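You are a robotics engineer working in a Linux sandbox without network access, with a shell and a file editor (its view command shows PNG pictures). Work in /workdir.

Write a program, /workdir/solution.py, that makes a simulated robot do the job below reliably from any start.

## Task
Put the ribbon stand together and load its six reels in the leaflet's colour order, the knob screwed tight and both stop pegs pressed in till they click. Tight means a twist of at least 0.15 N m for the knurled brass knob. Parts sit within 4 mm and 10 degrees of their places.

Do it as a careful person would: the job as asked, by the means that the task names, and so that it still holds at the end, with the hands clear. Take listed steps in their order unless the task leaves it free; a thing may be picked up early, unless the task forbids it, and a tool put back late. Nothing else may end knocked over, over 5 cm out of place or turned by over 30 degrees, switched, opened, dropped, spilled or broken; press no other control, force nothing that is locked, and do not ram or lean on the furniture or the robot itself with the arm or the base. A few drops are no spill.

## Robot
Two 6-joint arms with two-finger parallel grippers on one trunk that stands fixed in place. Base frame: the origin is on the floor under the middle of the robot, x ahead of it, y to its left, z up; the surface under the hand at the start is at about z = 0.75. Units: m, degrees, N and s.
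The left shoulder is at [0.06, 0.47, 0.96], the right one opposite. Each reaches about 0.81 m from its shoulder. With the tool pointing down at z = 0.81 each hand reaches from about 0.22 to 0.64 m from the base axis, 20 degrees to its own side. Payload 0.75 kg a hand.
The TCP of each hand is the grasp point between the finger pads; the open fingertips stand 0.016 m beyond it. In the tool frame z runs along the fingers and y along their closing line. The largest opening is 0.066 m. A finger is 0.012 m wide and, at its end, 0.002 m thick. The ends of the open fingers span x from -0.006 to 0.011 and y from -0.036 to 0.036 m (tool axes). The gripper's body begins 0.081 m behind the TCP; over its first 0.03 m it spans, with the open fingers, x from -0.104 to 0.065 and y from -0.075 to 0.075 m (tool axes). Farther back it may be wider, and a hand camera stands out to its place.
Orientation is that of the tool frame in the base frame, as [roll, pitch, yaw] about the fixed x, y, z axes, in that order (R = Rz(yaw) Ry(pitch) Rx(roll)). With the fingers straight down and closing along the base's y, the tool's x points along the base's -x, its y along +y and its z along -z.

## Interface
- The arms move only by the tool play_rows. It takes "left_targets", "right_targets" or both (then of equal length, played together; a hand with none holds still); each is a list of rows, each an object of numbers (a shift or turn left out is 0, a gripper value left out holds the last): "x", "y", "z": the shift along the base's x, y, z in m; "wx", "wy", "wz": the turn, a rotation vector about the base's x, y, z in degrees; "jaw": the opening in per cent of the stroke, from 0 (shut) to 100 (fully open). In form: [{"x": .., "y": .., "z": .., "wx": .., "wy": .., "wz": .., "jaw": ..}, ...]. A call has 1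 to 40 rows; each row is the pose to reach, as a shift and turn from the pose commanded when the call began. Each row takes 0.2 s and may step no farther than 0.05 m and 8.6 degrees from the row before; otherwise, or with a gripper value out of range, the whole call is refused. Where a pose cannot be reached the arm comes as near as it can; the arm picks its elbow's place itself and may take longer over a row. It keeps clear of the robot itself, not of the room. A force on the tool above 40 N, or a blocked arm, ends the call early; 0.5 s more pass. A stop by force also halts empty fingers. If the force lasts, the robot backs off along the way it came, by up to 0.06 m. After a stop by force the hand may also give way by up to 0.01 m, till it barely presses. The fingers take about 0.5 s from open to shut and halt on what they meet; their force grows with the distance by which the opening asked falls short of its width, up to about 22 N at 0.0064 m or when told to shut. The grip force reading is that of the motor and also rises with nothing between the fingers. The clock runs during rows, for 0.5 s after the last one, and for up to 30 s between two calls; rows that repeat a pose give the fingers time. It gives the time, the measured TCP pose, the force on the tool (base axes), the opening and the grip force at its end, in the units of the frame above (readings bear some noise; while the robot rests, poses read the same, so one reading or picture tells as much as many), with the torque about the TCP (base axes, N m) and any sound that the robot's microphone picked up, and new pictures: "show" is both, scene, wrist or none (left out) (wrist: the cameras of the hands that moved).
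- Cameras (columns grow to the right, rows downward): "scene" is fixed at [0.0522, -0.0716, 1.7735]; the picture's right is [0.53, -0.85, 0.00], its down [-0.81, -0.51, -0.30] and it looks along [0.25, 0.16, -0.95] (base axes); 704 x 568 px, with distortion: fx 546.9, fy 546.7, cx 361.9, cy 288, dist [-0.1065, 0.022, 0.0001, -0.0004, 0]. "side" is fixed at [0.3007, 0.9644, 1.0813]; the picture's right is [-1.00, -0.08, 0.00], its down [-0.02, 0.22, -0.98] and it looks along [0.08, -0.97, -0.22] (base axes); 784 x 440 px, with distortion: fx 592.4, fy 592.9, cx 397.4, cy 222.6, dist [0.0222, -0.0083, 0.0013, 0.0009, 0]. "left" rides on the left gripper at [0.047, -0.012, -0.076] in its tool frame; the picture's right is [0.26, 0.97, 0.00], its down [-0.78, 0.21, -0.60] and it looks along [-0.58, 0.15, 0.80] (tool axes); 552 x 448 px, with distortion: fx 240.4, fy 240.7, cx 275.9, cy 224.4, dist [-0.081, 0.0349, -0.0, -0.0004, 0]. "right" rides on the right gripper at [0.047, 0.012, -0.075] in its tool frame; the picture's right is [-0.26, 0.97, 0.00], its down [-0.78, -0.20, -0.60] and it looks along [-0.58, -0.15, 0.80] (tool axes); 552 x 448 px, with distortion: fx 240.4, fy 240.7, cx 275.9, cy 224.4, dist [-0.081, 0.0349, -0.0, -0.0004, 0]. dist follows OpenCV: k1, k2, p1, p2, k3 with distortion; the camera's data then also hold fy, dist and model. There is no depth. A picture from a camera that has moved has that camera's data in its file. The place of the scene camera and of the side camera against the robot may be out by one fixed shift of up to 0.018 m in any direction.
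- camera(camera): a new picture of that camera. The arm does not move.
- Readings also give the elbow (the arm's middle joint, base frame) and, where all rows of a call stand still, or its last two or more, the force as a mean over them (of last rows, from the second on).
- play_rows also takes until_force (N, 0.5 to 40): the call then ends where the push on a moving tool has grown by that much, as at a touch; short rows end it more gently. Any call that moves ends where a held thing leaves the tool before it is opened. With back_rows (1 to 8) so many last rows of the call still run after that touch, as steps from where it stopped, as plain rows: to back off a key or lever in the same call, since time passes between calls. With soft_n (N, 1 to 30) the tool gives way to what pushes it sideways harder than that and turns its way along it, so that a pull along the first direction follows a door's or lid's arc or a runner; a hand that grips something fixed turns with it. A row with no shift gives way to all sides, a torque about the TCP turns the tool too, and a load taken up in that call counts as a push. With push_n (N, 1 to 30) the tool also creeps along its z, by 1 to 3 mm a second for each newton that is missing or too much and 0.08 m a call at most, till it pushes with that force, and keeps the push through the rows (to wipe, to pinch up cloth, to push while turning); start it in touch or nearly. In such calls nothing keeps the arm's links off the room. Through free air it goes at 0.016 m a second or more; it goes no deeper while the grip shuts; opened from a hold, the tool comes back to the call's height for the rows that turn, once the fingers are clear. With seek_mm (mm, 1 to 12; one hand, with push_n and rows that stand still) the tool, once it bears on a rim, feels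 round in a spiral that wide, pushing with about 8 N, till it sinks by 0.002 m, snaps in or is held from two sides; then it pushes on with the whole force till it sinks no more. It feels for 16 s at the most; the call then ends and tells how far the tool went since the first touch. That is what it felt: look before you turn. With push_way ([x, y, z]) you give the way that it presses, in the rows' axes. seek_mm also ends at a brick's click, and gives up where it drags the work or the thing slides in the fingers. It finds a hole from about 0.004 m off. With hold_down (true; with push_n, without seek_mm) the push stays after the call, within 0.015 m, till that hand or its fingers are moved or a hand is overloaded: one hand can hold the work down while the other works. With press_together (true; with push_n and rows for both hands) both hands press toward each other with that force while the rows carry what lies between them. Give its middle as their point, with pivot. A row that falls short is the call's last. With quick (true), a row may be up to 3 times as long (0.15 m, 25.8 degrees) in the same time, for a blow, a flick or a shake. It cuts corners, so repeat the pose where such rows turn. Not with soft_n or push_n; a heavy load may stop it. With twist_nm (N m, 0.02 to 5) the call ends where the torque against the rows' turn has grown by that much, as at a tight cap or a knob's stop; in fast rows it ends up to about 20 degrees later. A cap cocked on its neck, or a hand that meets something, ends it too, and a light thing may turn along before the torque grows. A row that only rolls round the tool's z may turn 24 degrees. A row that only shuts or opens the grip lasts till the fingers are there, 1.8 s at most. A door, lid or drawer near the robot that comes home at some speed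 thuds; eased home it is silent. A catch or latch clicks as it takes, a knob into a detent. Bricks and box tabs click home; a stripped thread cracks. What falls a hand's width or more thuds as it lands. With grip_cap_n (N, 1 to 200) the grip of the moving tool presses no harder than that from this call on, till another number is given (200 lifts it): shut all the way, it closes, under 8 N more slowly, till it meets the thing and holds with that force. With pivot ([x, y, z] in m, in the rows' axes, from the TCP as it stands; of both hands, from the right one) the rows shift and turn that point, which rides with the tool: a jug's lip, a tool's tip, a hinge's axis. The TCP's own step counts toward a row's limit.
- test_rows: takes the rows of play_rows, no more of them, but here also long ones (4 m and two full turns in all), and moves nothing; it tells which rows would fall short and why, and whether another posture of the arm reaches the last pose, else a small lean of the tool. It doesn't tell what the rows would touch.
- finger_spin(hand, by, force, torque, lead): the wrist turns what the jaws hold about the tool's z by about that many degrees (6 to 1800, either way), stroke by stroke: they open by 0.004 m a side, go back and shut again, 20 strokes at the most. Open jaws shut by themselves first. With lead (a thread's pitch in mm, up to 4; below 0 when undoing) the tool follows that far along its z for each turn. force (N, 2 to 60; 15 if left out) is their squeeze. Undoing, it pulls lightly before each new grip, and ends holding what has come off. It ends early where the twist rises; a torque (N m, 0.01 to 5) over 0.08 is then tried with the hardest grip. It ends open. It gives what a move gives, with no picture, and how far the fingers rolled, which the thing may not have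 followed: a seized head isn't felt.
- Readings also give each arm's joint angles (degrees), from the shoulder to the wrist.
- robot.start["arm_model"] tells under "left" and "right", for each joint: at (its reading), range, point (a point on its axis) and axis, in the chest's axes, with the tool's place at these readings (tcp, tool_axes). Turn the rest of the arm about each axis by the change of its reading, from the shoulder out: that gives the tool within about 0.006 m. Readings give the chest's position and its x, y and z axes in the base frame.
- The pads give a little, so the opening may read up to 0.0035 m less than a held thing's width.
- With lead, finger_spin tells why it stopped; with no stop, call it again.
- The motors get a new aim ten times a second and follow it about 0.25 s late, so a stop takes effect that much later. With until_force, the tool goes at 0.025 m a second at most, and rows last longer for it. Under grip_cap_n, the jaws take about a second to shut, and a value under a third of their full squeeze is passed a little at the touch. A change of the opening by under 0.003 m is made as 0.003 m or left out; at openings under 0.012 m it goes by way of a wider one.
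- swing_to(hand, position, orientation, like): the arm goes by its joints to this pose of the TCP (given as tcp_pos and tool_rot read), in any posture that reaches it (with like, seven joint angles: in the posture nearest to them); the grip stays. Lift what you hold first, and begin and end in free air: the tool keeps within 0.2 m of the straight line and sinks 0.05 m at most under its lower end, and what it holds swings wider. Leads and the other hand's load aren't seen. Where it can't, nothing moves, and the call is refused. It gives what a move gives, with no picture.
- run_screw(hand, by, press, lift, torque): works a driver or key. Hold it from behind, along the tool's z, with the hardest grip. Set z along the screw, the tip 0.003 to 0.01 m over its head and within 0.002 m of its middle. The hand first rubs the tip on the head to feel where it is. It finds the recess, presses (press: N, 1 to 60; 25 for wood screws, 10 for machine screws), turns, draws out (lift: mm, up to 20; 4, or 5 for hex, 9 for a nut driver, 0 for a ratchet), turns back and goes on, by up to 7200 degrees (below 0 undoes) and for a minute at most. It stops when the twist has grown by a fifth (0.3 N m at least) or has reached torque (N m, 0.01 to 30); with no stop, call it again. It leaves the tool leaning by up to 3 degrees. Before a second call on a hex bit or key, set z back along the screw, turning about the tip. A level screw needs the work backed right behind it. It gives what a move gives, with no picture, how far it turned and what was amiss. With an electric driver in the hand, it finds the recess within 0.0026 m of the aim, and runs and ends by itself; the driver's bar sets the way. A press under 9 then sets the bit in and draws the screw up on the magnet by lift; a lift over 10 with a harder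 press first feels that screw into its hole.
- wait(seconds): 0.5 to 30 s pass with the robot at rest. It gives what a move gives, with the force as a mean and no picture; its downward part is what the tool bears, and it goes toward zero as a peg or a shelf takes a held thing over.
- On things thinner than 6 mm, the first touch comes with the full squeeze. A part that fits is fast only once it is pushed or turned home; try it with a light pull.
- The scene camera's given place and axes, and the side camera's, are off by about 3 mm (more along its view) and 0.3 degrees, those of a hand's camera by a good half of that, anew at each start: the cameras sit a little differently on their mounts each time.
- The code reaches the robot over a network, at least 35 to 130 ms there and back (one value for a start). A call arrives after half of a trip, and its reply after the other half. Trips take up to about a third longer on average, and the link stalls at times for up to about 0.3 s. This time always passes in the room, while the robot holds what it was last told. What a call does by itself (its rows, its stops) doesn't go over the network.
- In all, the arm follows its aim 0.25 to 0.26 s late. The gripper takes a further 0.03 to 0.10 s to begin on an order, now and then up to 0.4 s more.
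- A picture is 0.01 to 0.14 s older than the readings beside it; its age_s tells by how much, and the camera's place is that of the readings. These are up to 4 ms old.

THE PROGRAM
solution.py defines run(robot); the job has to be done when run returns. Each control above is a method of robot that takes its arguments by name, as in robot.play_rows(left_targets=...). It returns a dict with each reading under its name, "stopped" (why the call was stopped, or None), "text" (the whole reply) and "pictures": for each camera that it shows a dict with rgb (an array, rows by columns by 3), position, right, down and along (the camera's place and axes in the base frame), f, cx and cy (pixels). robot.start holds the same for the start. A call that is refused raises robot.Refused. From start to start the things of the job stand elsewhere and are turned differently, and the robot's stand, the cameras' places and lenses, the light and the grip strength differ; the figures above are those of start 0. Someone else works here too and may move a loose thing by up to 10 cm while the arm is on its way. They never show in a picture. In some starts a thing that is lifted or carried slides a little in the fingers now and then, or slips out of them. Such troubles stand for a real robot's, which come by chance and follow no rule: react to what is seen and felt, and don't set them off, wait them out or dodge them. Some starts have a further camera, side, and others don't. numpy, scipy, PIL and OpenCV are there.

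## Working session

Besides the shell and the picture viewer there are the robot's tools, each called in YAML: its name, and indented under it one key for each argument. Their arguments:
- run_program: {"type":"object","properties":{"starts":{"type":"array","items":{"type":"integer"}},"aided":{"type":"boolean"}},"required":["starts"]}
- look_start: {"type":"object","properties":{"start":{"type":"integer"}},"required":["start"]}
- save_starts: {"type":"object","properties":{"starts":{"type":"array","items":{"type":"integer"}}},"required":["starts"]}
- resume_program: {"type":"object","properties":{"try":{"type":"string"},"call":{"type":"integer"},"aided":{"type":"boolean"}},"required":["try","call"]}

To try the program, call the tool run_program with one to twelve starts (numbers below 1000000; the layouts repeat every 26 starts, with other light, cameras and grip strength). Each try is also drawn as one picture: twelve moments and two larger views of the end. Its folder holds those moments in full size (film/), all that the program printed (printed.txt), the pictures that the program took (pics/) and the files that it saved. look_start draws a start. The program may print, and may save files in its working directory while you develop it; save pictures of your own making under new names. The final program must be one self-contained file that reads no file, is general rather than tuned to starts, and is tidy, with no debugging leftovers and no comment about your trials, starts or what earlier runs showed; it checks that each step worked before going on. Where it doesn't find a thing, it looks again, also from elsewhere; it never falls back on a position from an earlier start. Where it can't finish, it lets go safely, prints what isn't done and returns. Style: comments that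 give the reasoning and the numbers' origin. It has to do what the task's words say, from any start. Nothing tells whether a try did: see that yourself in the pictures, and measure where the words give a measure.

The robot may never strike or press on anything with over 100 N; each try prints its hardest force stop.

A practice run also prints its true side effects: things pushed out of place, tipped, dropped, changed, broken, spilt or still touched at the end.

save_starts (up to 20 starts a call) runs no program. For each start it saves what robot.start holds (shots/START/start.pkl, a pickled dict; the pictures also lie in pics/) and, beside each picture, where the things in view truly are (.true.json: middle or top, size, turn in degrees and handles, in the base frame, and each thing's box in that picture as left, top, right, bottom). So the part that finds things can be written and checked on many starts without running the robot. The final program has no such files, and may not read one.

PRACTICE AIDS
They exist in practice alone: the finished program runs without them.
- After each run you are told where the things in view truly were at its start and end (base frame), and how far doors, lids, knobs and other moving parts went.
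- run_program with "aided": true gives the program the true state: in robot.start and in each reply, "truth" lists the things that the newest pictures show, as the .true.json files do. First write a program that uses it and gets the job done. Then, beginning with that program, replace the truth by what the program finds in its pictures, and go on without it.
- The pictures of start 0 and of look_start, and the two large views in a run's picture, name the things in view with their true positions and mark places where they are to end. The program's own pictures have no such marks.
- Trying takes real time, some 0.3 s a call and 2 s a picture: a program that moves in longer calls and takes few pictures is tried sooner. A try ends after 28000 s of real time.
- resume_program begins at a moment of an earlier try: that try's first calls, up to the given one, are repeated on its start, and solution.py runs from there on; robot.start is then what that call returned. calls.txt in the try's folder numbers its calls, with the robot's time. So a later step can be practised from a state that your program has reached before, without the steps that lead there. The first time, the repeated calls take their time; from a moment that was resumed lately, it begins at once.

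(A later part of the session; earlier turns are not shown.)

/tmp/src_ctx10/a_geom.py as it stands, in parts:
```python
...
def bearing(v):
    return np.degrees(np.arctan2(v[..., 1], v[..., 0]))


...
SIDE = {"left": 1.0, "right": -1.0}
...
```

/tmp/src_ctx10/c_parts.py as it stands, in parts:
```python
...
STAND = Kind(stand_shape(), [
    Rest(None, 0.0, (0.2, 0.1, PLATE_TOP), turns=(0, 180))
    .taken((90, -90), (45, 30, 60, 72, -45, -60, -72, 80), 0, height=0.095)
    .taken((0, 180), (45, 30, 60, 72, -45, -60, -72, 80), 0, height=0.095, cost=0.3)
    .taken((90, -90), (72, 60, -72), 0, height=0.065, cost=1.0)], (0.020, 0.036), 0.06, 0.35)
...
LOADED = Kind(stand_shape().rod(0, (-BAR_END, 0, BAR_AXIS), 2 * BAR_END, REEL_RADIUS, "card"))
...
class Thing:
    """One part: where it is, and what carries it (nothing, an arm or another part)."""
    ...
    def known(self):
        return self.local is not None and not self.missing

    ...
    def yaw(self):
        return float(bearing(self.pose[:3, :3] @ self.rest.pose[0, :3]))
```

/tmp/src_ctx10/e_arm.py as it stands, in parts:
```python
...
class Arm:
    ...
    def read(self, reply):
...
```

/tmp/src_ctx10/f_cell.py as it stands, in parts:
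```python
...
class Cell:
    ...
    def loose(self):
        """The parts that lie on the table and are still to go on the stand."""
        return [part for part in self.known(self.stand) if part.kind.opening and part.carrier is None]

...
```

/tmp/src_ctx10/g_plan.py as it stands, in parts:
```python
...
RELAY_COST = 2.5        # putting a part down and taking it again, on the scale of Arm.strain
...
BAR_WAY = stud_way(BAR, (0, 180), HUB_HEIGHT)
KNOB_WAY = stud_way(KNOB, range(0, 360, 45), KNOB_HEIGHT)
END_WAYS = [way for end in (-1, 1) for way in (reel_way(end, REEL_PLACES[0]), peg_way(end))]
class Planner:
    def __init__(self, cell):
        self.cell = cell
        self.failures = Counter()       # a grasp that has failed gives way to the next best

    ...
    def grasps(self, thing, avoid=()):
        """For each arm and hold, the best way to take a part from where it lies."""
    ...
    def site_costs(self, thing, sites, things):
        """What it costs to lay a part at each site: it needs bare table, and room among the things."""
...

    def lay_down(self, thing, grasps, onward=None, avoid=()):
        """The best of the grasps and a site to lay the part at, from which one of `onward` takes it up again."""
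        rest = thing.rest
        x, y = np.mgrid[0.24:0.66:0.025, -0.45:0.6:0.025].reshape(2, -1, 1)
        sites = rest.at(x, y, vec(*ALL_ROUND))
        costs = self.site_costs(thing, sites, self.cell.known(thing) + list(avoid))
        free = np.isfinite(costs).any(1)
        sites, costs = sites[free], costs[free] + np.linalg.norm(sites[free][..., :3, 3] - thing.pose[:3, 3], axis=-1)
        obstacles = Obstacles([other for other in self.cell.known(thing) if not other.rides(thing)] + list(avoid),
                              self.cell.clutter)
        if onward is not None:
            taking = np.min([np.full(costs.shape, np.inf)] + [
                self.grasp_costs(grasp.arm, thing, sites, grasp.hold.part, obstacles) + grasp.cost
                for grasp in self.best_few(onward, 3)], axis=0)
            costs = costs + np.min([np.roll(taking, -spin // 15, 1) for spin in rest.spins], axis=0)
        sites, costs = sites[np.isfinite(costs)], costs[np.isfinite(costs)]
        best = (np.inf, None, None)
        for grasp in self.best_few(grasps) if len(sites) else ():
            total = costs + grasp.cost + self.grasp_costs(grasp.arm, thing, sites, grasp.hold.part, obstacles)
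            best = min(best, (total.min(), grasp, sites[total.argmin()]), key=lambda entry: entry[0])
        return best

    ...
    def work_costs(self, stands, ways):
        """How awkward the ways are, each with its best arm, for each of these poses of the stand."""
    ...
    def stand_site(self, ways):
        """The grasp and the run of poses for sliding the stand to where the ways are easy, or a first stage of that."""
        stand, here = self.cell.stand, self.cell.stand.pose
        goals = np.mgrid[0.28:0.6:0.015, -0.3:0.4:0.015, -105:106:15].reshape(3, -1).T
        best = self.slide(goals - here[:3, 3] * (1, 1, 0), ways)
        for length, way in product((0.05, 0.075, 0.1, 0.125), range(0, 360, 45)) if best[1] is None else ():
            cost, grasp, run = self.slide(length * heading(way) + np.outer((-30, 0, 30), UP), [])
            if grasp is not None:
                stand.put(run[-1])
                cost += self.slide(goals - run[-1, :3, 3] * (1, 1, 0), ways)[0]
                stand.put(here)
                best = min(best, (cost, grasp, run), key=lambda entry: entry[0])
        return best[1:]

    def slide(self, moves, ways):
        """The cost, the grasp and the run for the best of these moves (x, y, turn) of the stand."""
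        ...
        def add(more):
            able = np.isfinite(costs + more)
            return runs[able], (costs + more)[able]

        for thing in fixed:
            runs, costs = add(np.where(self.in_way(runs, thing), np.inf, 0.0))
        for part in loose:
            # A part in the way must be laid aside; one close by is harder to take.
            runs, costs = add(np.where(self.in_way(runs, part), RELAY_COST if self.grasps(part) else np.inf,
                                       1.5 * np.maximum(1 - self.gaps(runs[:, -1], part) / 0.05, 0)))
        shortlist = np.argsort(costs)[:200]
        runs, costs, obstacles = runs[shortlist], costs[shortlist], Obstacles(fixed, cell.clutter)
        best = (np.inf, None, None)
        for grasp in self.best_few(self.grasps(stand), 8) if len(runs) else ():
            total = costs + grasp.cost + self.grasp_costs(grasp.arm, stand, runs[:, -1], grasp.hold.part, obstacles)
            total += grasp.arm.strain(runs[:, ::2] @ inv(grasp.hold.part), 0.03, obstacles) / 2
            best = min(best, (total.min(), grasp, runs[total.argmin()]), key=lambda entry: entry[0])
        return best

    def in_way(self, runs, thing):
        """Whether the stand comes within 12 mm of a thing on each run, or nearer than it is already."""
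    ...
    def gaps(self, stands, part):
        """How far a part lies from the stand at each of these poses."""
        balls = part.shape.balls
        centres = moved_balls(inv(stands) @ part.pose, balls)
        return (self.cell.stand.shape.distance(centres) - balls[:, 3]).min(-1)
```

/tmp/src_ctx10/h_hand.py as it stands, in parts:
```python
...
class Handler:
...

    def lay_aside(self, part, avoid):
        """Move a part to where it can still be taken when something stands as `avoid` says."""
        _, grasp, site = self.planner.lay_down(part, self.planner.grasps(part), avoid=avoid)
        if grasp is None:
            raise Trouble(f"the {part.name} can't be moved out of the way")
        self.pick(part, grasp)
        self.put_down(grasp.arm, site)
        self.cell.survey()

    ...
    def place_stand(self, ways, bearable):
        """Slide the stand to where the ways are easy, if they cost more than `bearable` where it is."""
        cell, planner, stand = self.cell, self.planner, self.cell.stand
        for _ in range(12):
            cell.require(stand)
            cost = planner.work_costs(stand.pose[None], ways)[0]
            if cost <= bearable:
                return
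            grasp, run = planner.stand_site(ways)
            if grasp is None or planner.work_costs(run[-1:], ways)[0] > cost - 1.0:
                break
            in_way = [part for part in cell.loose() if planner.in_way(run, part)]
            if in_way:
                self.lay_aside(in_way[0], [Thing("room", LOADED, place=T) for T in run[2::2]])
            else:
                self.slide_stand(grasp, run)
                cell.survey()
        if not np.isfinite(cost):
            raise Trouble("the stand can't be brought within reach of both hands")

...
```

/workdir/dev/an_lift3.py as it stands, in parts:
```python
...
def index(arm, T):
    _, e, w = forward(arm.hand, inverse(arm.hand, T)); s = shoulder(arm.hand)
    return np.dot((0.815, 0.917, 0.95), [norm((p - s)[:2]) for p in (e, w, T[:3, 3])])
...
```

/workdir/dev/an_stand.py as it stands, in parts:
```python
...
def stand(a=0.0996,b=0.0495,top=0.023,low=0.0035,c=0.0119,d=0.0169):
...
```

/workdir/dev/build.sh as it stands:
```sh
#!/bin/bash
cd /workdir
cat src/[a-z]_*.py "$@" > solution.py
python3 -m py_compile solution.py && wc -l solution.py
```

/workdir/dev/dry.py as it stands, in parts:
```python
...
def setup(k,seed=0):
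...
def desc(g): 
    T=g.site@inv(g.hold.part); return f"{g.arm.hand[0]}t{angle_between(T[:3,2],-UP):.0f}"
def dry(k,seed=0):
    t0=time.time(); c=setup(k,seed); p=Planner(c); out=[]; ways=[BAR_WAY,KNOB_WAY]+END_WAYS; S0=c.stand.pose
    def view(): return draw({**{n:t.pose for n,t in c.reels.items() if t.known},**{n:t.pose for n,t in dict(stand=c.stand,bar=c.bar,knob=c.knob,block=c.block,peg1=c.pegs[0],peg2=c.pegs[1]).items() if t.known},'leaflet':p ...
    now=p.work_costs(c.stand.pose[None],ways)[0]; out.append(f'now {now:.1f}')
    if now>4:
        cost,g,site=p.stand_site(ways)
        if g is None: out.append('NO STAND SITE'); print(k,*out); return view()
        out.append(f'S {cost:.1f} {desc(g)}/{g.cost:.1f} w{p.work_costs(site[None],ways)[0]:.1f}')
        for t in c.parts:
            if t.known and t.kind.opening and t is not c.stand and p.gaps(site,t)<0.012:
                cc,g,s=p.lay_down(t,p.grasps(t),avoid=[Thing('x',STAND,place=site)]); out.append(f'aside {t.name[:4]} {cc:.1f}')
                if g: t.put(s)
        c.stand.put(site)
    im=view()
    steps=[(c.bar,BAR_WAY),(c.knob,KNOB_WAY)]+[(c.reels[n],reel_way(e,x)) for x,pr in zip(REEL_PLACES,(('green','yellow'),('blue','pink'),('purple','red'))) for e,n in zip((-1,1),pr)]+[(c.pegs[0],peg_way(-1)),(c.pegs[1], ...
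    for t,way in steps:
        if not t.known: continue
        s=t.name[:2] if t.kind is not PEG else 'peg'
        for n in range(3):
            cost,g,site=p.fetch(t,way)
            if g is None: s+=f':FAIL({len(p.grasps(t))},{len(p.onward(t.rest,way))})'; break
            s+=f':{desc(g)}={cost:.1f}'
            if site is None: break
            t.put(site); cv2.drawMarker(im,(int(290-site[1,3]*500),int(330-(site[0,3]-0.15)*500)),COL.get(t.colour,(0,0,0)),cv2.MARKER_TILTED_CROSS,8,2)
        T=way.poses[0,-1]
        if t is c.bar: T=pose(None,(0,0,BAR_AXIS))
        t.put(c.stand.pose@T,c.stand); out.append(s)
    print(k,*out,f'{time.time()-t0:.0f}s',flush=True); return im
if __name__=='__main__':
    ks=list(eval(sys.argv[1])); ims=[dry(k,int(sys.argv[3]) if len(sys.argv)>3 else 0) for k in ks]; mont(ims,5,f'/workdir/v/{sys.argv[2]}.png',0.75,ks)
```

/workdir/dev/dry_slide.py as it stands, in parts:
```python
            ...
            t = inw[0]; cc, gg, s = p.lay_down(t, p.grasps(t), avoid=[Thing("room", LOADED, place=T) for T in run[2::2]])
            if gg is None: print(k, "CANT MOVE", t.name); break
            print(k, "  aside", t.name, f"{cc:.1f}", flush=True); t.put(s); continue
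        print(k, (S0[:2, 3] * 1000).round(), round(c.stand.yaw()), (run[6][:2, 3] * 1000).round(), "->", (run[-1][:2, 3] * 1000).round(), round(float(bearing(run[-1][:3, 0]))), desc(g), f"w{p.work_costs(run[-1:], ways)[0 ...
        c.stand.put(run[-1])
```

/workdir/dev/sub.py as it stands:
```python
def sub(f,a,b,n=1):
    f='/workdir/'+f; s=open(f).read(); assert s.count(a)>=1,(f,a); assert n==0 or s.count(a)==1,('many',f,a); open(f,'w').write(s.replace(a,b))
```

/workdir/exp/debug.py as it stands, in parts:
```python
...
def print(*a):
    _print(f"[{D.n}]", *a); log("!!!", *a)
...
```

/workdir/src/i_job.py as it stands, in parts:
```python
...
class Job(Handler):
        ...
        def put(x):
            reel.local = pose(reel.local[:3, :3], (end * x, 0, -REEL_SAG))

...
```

View /workdir/runs/042_start54/film.png

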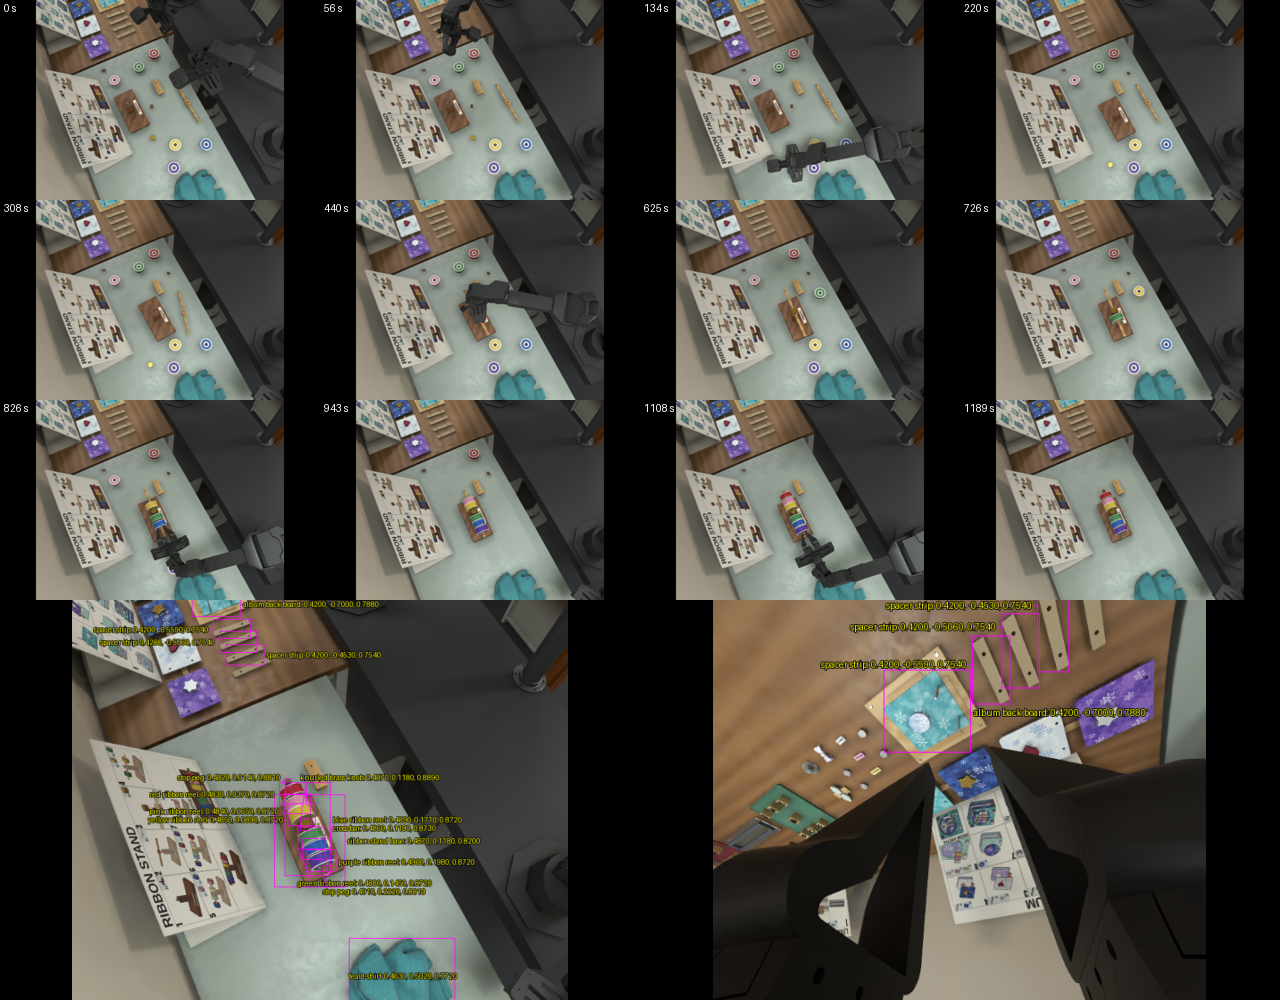

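```bash
cd /workdir/dev; cat > ed.py <<'E'
from sub import sub
sub('src/g_plan.py','''    def lay_down(self, thing, grasps, onward=None, avoid=()):
        """The best of the grasps and a site to lay the part at, from which one of `onward` takes it up again."""
''','''    def lay_down(self, thing, grasps, onward=None, avoid=(), run=()):
        """The best of the grasps and a site to lay the part at, from which one of `onward` takes it up again.

        The site leaves room for the things to `avoid`, and for the stand to slide through the poses of `run`.
        """
''')
sub('src/g_plan.py','''        costs = self.site_costs(thing, sites, self.cell.known(thing) + list(avoid))
''','''        costs = self.site_costs(thing, sites, [*self.cell.known(thing), *avoid, *(Thing("room", STAND, place=T) for T in run)])
''')
sub('src/g_plan.py','''            runs, costs = add(np.where(self.in_way(runs, part), RELAY_COST if self.grasps(part) else np.inf,
                                       1.5 * np.maximum(1 - self.gaps(runs[:, -1], part) / 0.05, 0)))
''','''            aside = RELAY_COST + 10 * self.failures[part] if self.grasps(part) else np.inf
            runs, costs = add(np.where(self.in_way(runs, part), aside, 1.5 * np.maximum(1 - self.gaps(runs[:, -1], part) / 0.05, 0)))
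''')
sub('src/g_plan.py','''# a grasp that has failed gives way to the next best''','''# a grasp or a move that has failed gives way to the next best''')
sub('src/h_hand.py','''    def lay_aside(self, part, avoid):
        """Move a part to where it can still be taken when something stands as `avoid` says."""
        _, grasp, site = self.planner.lay_down(part, self.planner.grasps(part), avoid=avoid)
        if grasp is None:
''','''    def lay_aside(self, part, avoid, run=()):
        """Move a part off the stand's run, to where it can still be taken when something stands as `avoid` says."""
        _, grasp, site = self.planner.lay_down(part, self.planner.grasps(part), None, avoid, run)
        if grasp is None:
            self.planner.failures[part] += 1
''')
sub('src/h_hand.py','''[Thing("room", LOADED, place=T) for T in run[2::2]])''','''[Thing("room", LOADED, place=run[-1])], run[1:])''')
E
python3 ed.py; cat > dry_state.py <<'E'
src = open("dry.py").read(); exec(src[:src.index("def dry(")])
def load(path, k=0):
    c = setup(k); st = pickle.load(open(path, "rb"))
    for a, d in zip(c.arms, st["arms"]): a.__dict__.update(d)
    for t, (local, who, rest, missing, *firm) in zip(c.parts, st["parts"]):
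        t.local, t.rest, t.missing, t.firm = local, t.kind.rests[rest], missing, any(firm)
        t.carrier = None if who is None else c.arms[list(SIDE).index(who)] if isinstance(who, str) else c.parts[who]
    c.leaflet.local = st["leaflet"]; c.__dict__.update(st["cell"]); c.bare, c.clutter = (m.astype(float) for m in st["maps"])
    return c
def dry_place(c):
    p = Planner(c); ways = [BAR_WAY, KNOB_WAY] + END_WAYS
    for it in range(16):
        t0 = time.time(); S0 = c.stand.pose
        now = p.work_costs(S0[None], ways)[0]
        if now <= 4: break
        g, run = p.stand_site(ways)
        if g is None: print("NONE", now, (S0[:2, 3] * 1000).round(), round(c.stand.yaw())); break
        if p.work_costs(run[-1:], ways)[0] > now - 1: print("stays", now); break
        inw = [t for t in c.loose() if p.in_way(run, t)]
        if inw:
            t = inw[0]; cc, gg, s = p.lay_down(t, p.grasps(t), None, [Thing("room", LOADED, place=run[-1])], run[1:])
            if gg is None: print("CANT MOVE", t.name); p.failures[t] += 1; continue
            print("  aside", t.name, f"{cc:.1f}", (s[:2,3]*1000).round(), "for", (run[-1][:2,3]*1000).round(), flush=True); t.put(s); continue
        print((S0[:2, 3] * 1000).round(), round(c.stand.yaw()), (run[6][:2, 3] * 1000).round(), "->", (run[-1][:2, 3] * 1000).round(), round(float(bearing(run[-1][:3, 0]))), desc(g), f"w{p.work_costs(run[-1:], ways)[0]:.1f} blk {p.gaps(run, c.block).min()*1000:.0f}", f"{time.time()-t0:.0f}s", flush=True)
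        c.stand.put(run[-1])
if __name__ == "__main__": dry_place(load(sys.argv[1]))
E
python3 dry_state.py ../runs/042_start53/ov/state_0028.pkl
```

```text
  aside green reel 2.9 [415. 200.] for [ 355. -180.]
  aside pink reel 4.0 [340. 125.] for [ 355. -180.]
CANT MOVE red reel
CANT MOVE red reel
CANT MOVE red reel
CANT MOVE red reel
CANT MOVE red reel
CANT MOVE red reel
CANT MOVE red reel
CANT MOVE red reel
CANT MOVE red reel
CANT MOVE red reel
CANT MOVE red reel
CANT MOVE red reel
CANT MOVE red reel
CANT MOVE red reel
```

```bash
cd /workdir/dev; cat > ed.py <<'E'
from sub import sub
sub('src/g_plan.py','''range(0, 360, 45)) if best[1] is None else ():''','''range(0, 360, 45)) if best[0] > 6 * RELAY_COST else ():''')
E
python3 ed.py; python3 dry_state.py ../runs/042_start53/ov/state_0028.pkl
```

```text
  aside green reel 2.9 [415. 200.] for [ 355. -180.]
  aside pink reel 4.0 [340. 125.] for [ 355. -180.]
  aside red reel 1.4 [ 415. -200.] for [ 593. -145.]
  aside knob 0.9 [ 415. -100.] for [ 593. -145.]
  aside stop peg 1.0 [ 590. -250.] for [ 593. -145.]
[593. -20.] -179 [593. -82.] -> [ 593. -145.] -179 rt60 winf blk 18 19s
  aside red reel 1.3 [540. -25.] for [ 400. -135.]
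  aside cross bar 0.6 [540. 275.] for [ 400. -135.]
  aside knob 1.1 [ 515. -250.] for [ 400. -135.]
[ 593. -145.] -179 [ 400. -145.] -> [ 400. -135.] 106 rt30 w2.1 blk 14 1s
```

```bash
cd /workdir; grep -h ">>" runs/03[0-8]*/log.txt runs/042*/log.txt | sed -E 's/^ *[0-9]+ +[0-9.]+ +>> //; s/row [0-9]+/row N/; s/(left|right) hand/H/' | cut -c1-150 | sort | uniq -c | sort -rn | head -20; grep -E "not in the fingers|left the|slip" runs/03[0-8]*/log.txt runs/042*/log.txt | cut -c1-200 | head -20; grep -A3 "second stop peg: the right arm can't" runs/042_start60/log.txt | head; sed -n '/ 604 /,/ 612 /p' runs/042_start60/log.txt | cut -c1-170
```

```text
    149 play_rows ['stopped in row N (H): the torque grew by the amount asked; the commanded pose is now the measured one']
     16 play_rows ['stopped in row N (H): the held thing left the tool; the commanded pose is now the measured one']
     14 swing_to ['heard: snap']
      9 play_rows ['stopped in row N (H): the force on the tool passed its limit at 40 N (the readings are from after the stop); the commanded pose is now the
      6 play_rows ['heard: snap']
      3 play_rows ['stopped in row N (H): the arm was blocked; the commanded pose is now the measured one']
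      3 play_rows ['heard: thud']
      2 swing_to ['stopped (H): the held thing left the tool; the commanded pose is now the measured one']
      2 play_rows ['the right tool went since the first touch: [0.0001, 0.0008, -0.0052]', 'stopped in row N (H): it sank and bears again, or is held from two
      1 swing_to ['the left wrist leant on something, up to 31 N', 'hardest press of base, trunk or arm so far: 45 N']
      1 swing_to ['heard: thud']
      1 swing_to ['hardest press of base, trunk or arm so far: 45 N']
      1 play_rows ['the right tool went since the first touch: [0.0023, -0.0001, -0.0062]', 'stopped in row N (H): it sank and bears again, or is held from tw
      1 play_rows ['the right tool went since the first touch: [0.0008, 0.0055, -0.0066]']
      1 play_rows ['the right tool went since the first touch: [0.0007, -0.0026, -0.006]', 'stopped in row N (H): it sank and bears again, or is held from two
      1 play_rows ['the right tool went since the first touch: [0.0003, -0.0011, -0.0039]']
      1 play_rows ['the right tool went since the first touch: [0.0002, 0.0009, -0.0056]', 'stopped in row N (H): it sank and bears again, or is held from two
      1 play_rows ['the right tool went since the first touch: [0.0002, 0.0005, -0.0058]', 'stopped in row N (H): it sank and bears again, or is held from two
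      1 play_rows ['the right tool went since the first touch: [0.0001, 0.0005, -0.0084]', 'heard: snap', 'stopped in row N (H): it sank and bears again, or i
      1 play_rows ['the right tool went since the first touch: [0.0001, -0.002, -0.0022]']
runs/031_start13/log.txt: 211  348.4   >> play_rows ['stopped in row 1 (left hand): the held thing left the tool; the commanded pose is now the measured one']
runs/031_start13/log.txt: 291  450.7   >> swing_to ['stopped (left hand): the held thing left the tool; the commanded pose is now the measured one']
runs/031_start13/log.txt: 291  450.7 !!! knob: the left arm was stopped: stopped (left hand): the held thing left the tool; the commanded pose is now the measured one
runs/031_start13/log.txt: 335  501.5   >> play_rows ['stopped in row 2 (left hand): the held thing left the tool; the commanded pose is now the measured one']
runs/031_start13/log.txt: 358  522.8   >> play_rows ['stopped in row 2 (left hand): the held thing left the tool; the commanded pose is now the measured one']
runs/031_start13/log.txt: 378  542.0   >> play_rows ['stopped in row 2 (left hand): the held thing left the tool; the commanded pose is now the measured one']
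runs/031_start13/log.txt: 397  560.4   >> play_rows ['stopped in row 1 (left hand): the held thing left the tool; the commanded pose is now the measured one']
runs/031_start13/log.txt: 439  600.1   >> play_rows ['stopped in row 1 (left hand): the held thing left the tool; the commanded pose is now the measured one']
runs/031_start13/log.txt: 457  616.9   >> play_rows ['stopped in row 1 (left hand): the held thing left the tool; the commanded pose is now the measured one']
runs/031_start13/log.txt: 502  659.9   >> play_rows ['stopped in row 2 (left hand): the held thing left the tool; the commanded pose is now the measured one']
runs/031_start13/log.txt: 520  676.9   >> swing_to ['stopped (left hand): the held thing left the tool; the commanded pose is now the measured one']
runs/031_start13/log.txt: 520  676.9 !!! knob: the left arm was stopped: stopped (left hand): the held thing left the tool; the commanded pose is now the measured one
runs/031_start13/log.txt: 582  744.4   >> play_rows ['stopped in row 1 (left hand): the held thing left the tool; the commanded pose is now the measured one']
runs/031_start24/log.txt: 100  195.9   >> play_rows ['stopped in row 6 (left hand): the held thing left the tool; the commanded pose is now the measured one']
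runs/031_start24/log.txt: 101  196.7 !!! knob: the left arm was stopped: stopped in row 6 (left hand): the held thing left the tool; the commanded pose is now the measured one
runs/031_start24/log.txt: 328  452.0   >> play_rows ['stopped in row 2 (left hand): the held thing left the tool; the commanded pose is now the measured one']
runs/031_start24/log.txt: 347  468.6   >> play_rows ['stopped in row 2 (left hand): the held thing left the tool; the commanded pose is now the measured one']
runs/031_start24/log.txt: 371  489.3   >> play_rows ['stopped in row 1 (left hand): the held thing left the tool; the commanded pose is now the measured one']
runs/032_start0/log.txt: 676 1013.1   >> play_rows ['stopped in row 7 (right hand): the held thing left the tool; the commanded pose is now the measured one']
runs/032_start0/log.txt: 743 1123.5   >> play_rows ['heard: thud', 'stopped in row 6 (right hand): the held thing left the tool; the commanded pose is now the measured one']
 606  929.9 !!! second stop peg: the right arm can't reach its goal
 608  933.5   jaw (0.0402,) 0.0403
 609  934.5 === STEP second stop peg cpu 79
 610  938.9   travel right 1 miss [-0.6 -0.1 -0.2] q [-20.2 -15.2 100.3   0.2  84.7  -0.2]
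 604  925.2 survey []
 604  925.2 PICK stop peg right tilt 12 cost 1.4 at [ 451.7 -153.2  756.5] final True
 605  929.9   travel right 1 miss [0.6 0.7 1.9] q [ 42.4  49.3  55.1  -5.8  88.  164.5]
 606  929.9     fit watch stop peg pic 606 share 0.98 n 35 off [-1.7 -0.1 -1.9] [  0.   -0.  -14.2]
 606  929.9 !!! second stop peg: the right arm can't reach its goal
 608  933.5   jaw (0.0402,) 0.0403
 609  934.5 === STEP second stop peg cpu 79
 610  938.9   travel right 1 miss [-0.6 -0.1 -0.2] q [-20.2 -15.2 100.3   0.2  84.7  -0.2]
 611  938.9 survey []
 611  938.9 PICK stop peg right tilt 0 cost 0.4 at [ 450.  -153.3  754.7] final False
 612  946.4   travel right 1 miss [0.  1.2 0.9] q [40.9 38.5 75.2 -2.5 67.2 -3.2]
```

```bash
cd /workdir; dev/build.sh exp/debug.py
```

```text
2632 solution.py
```

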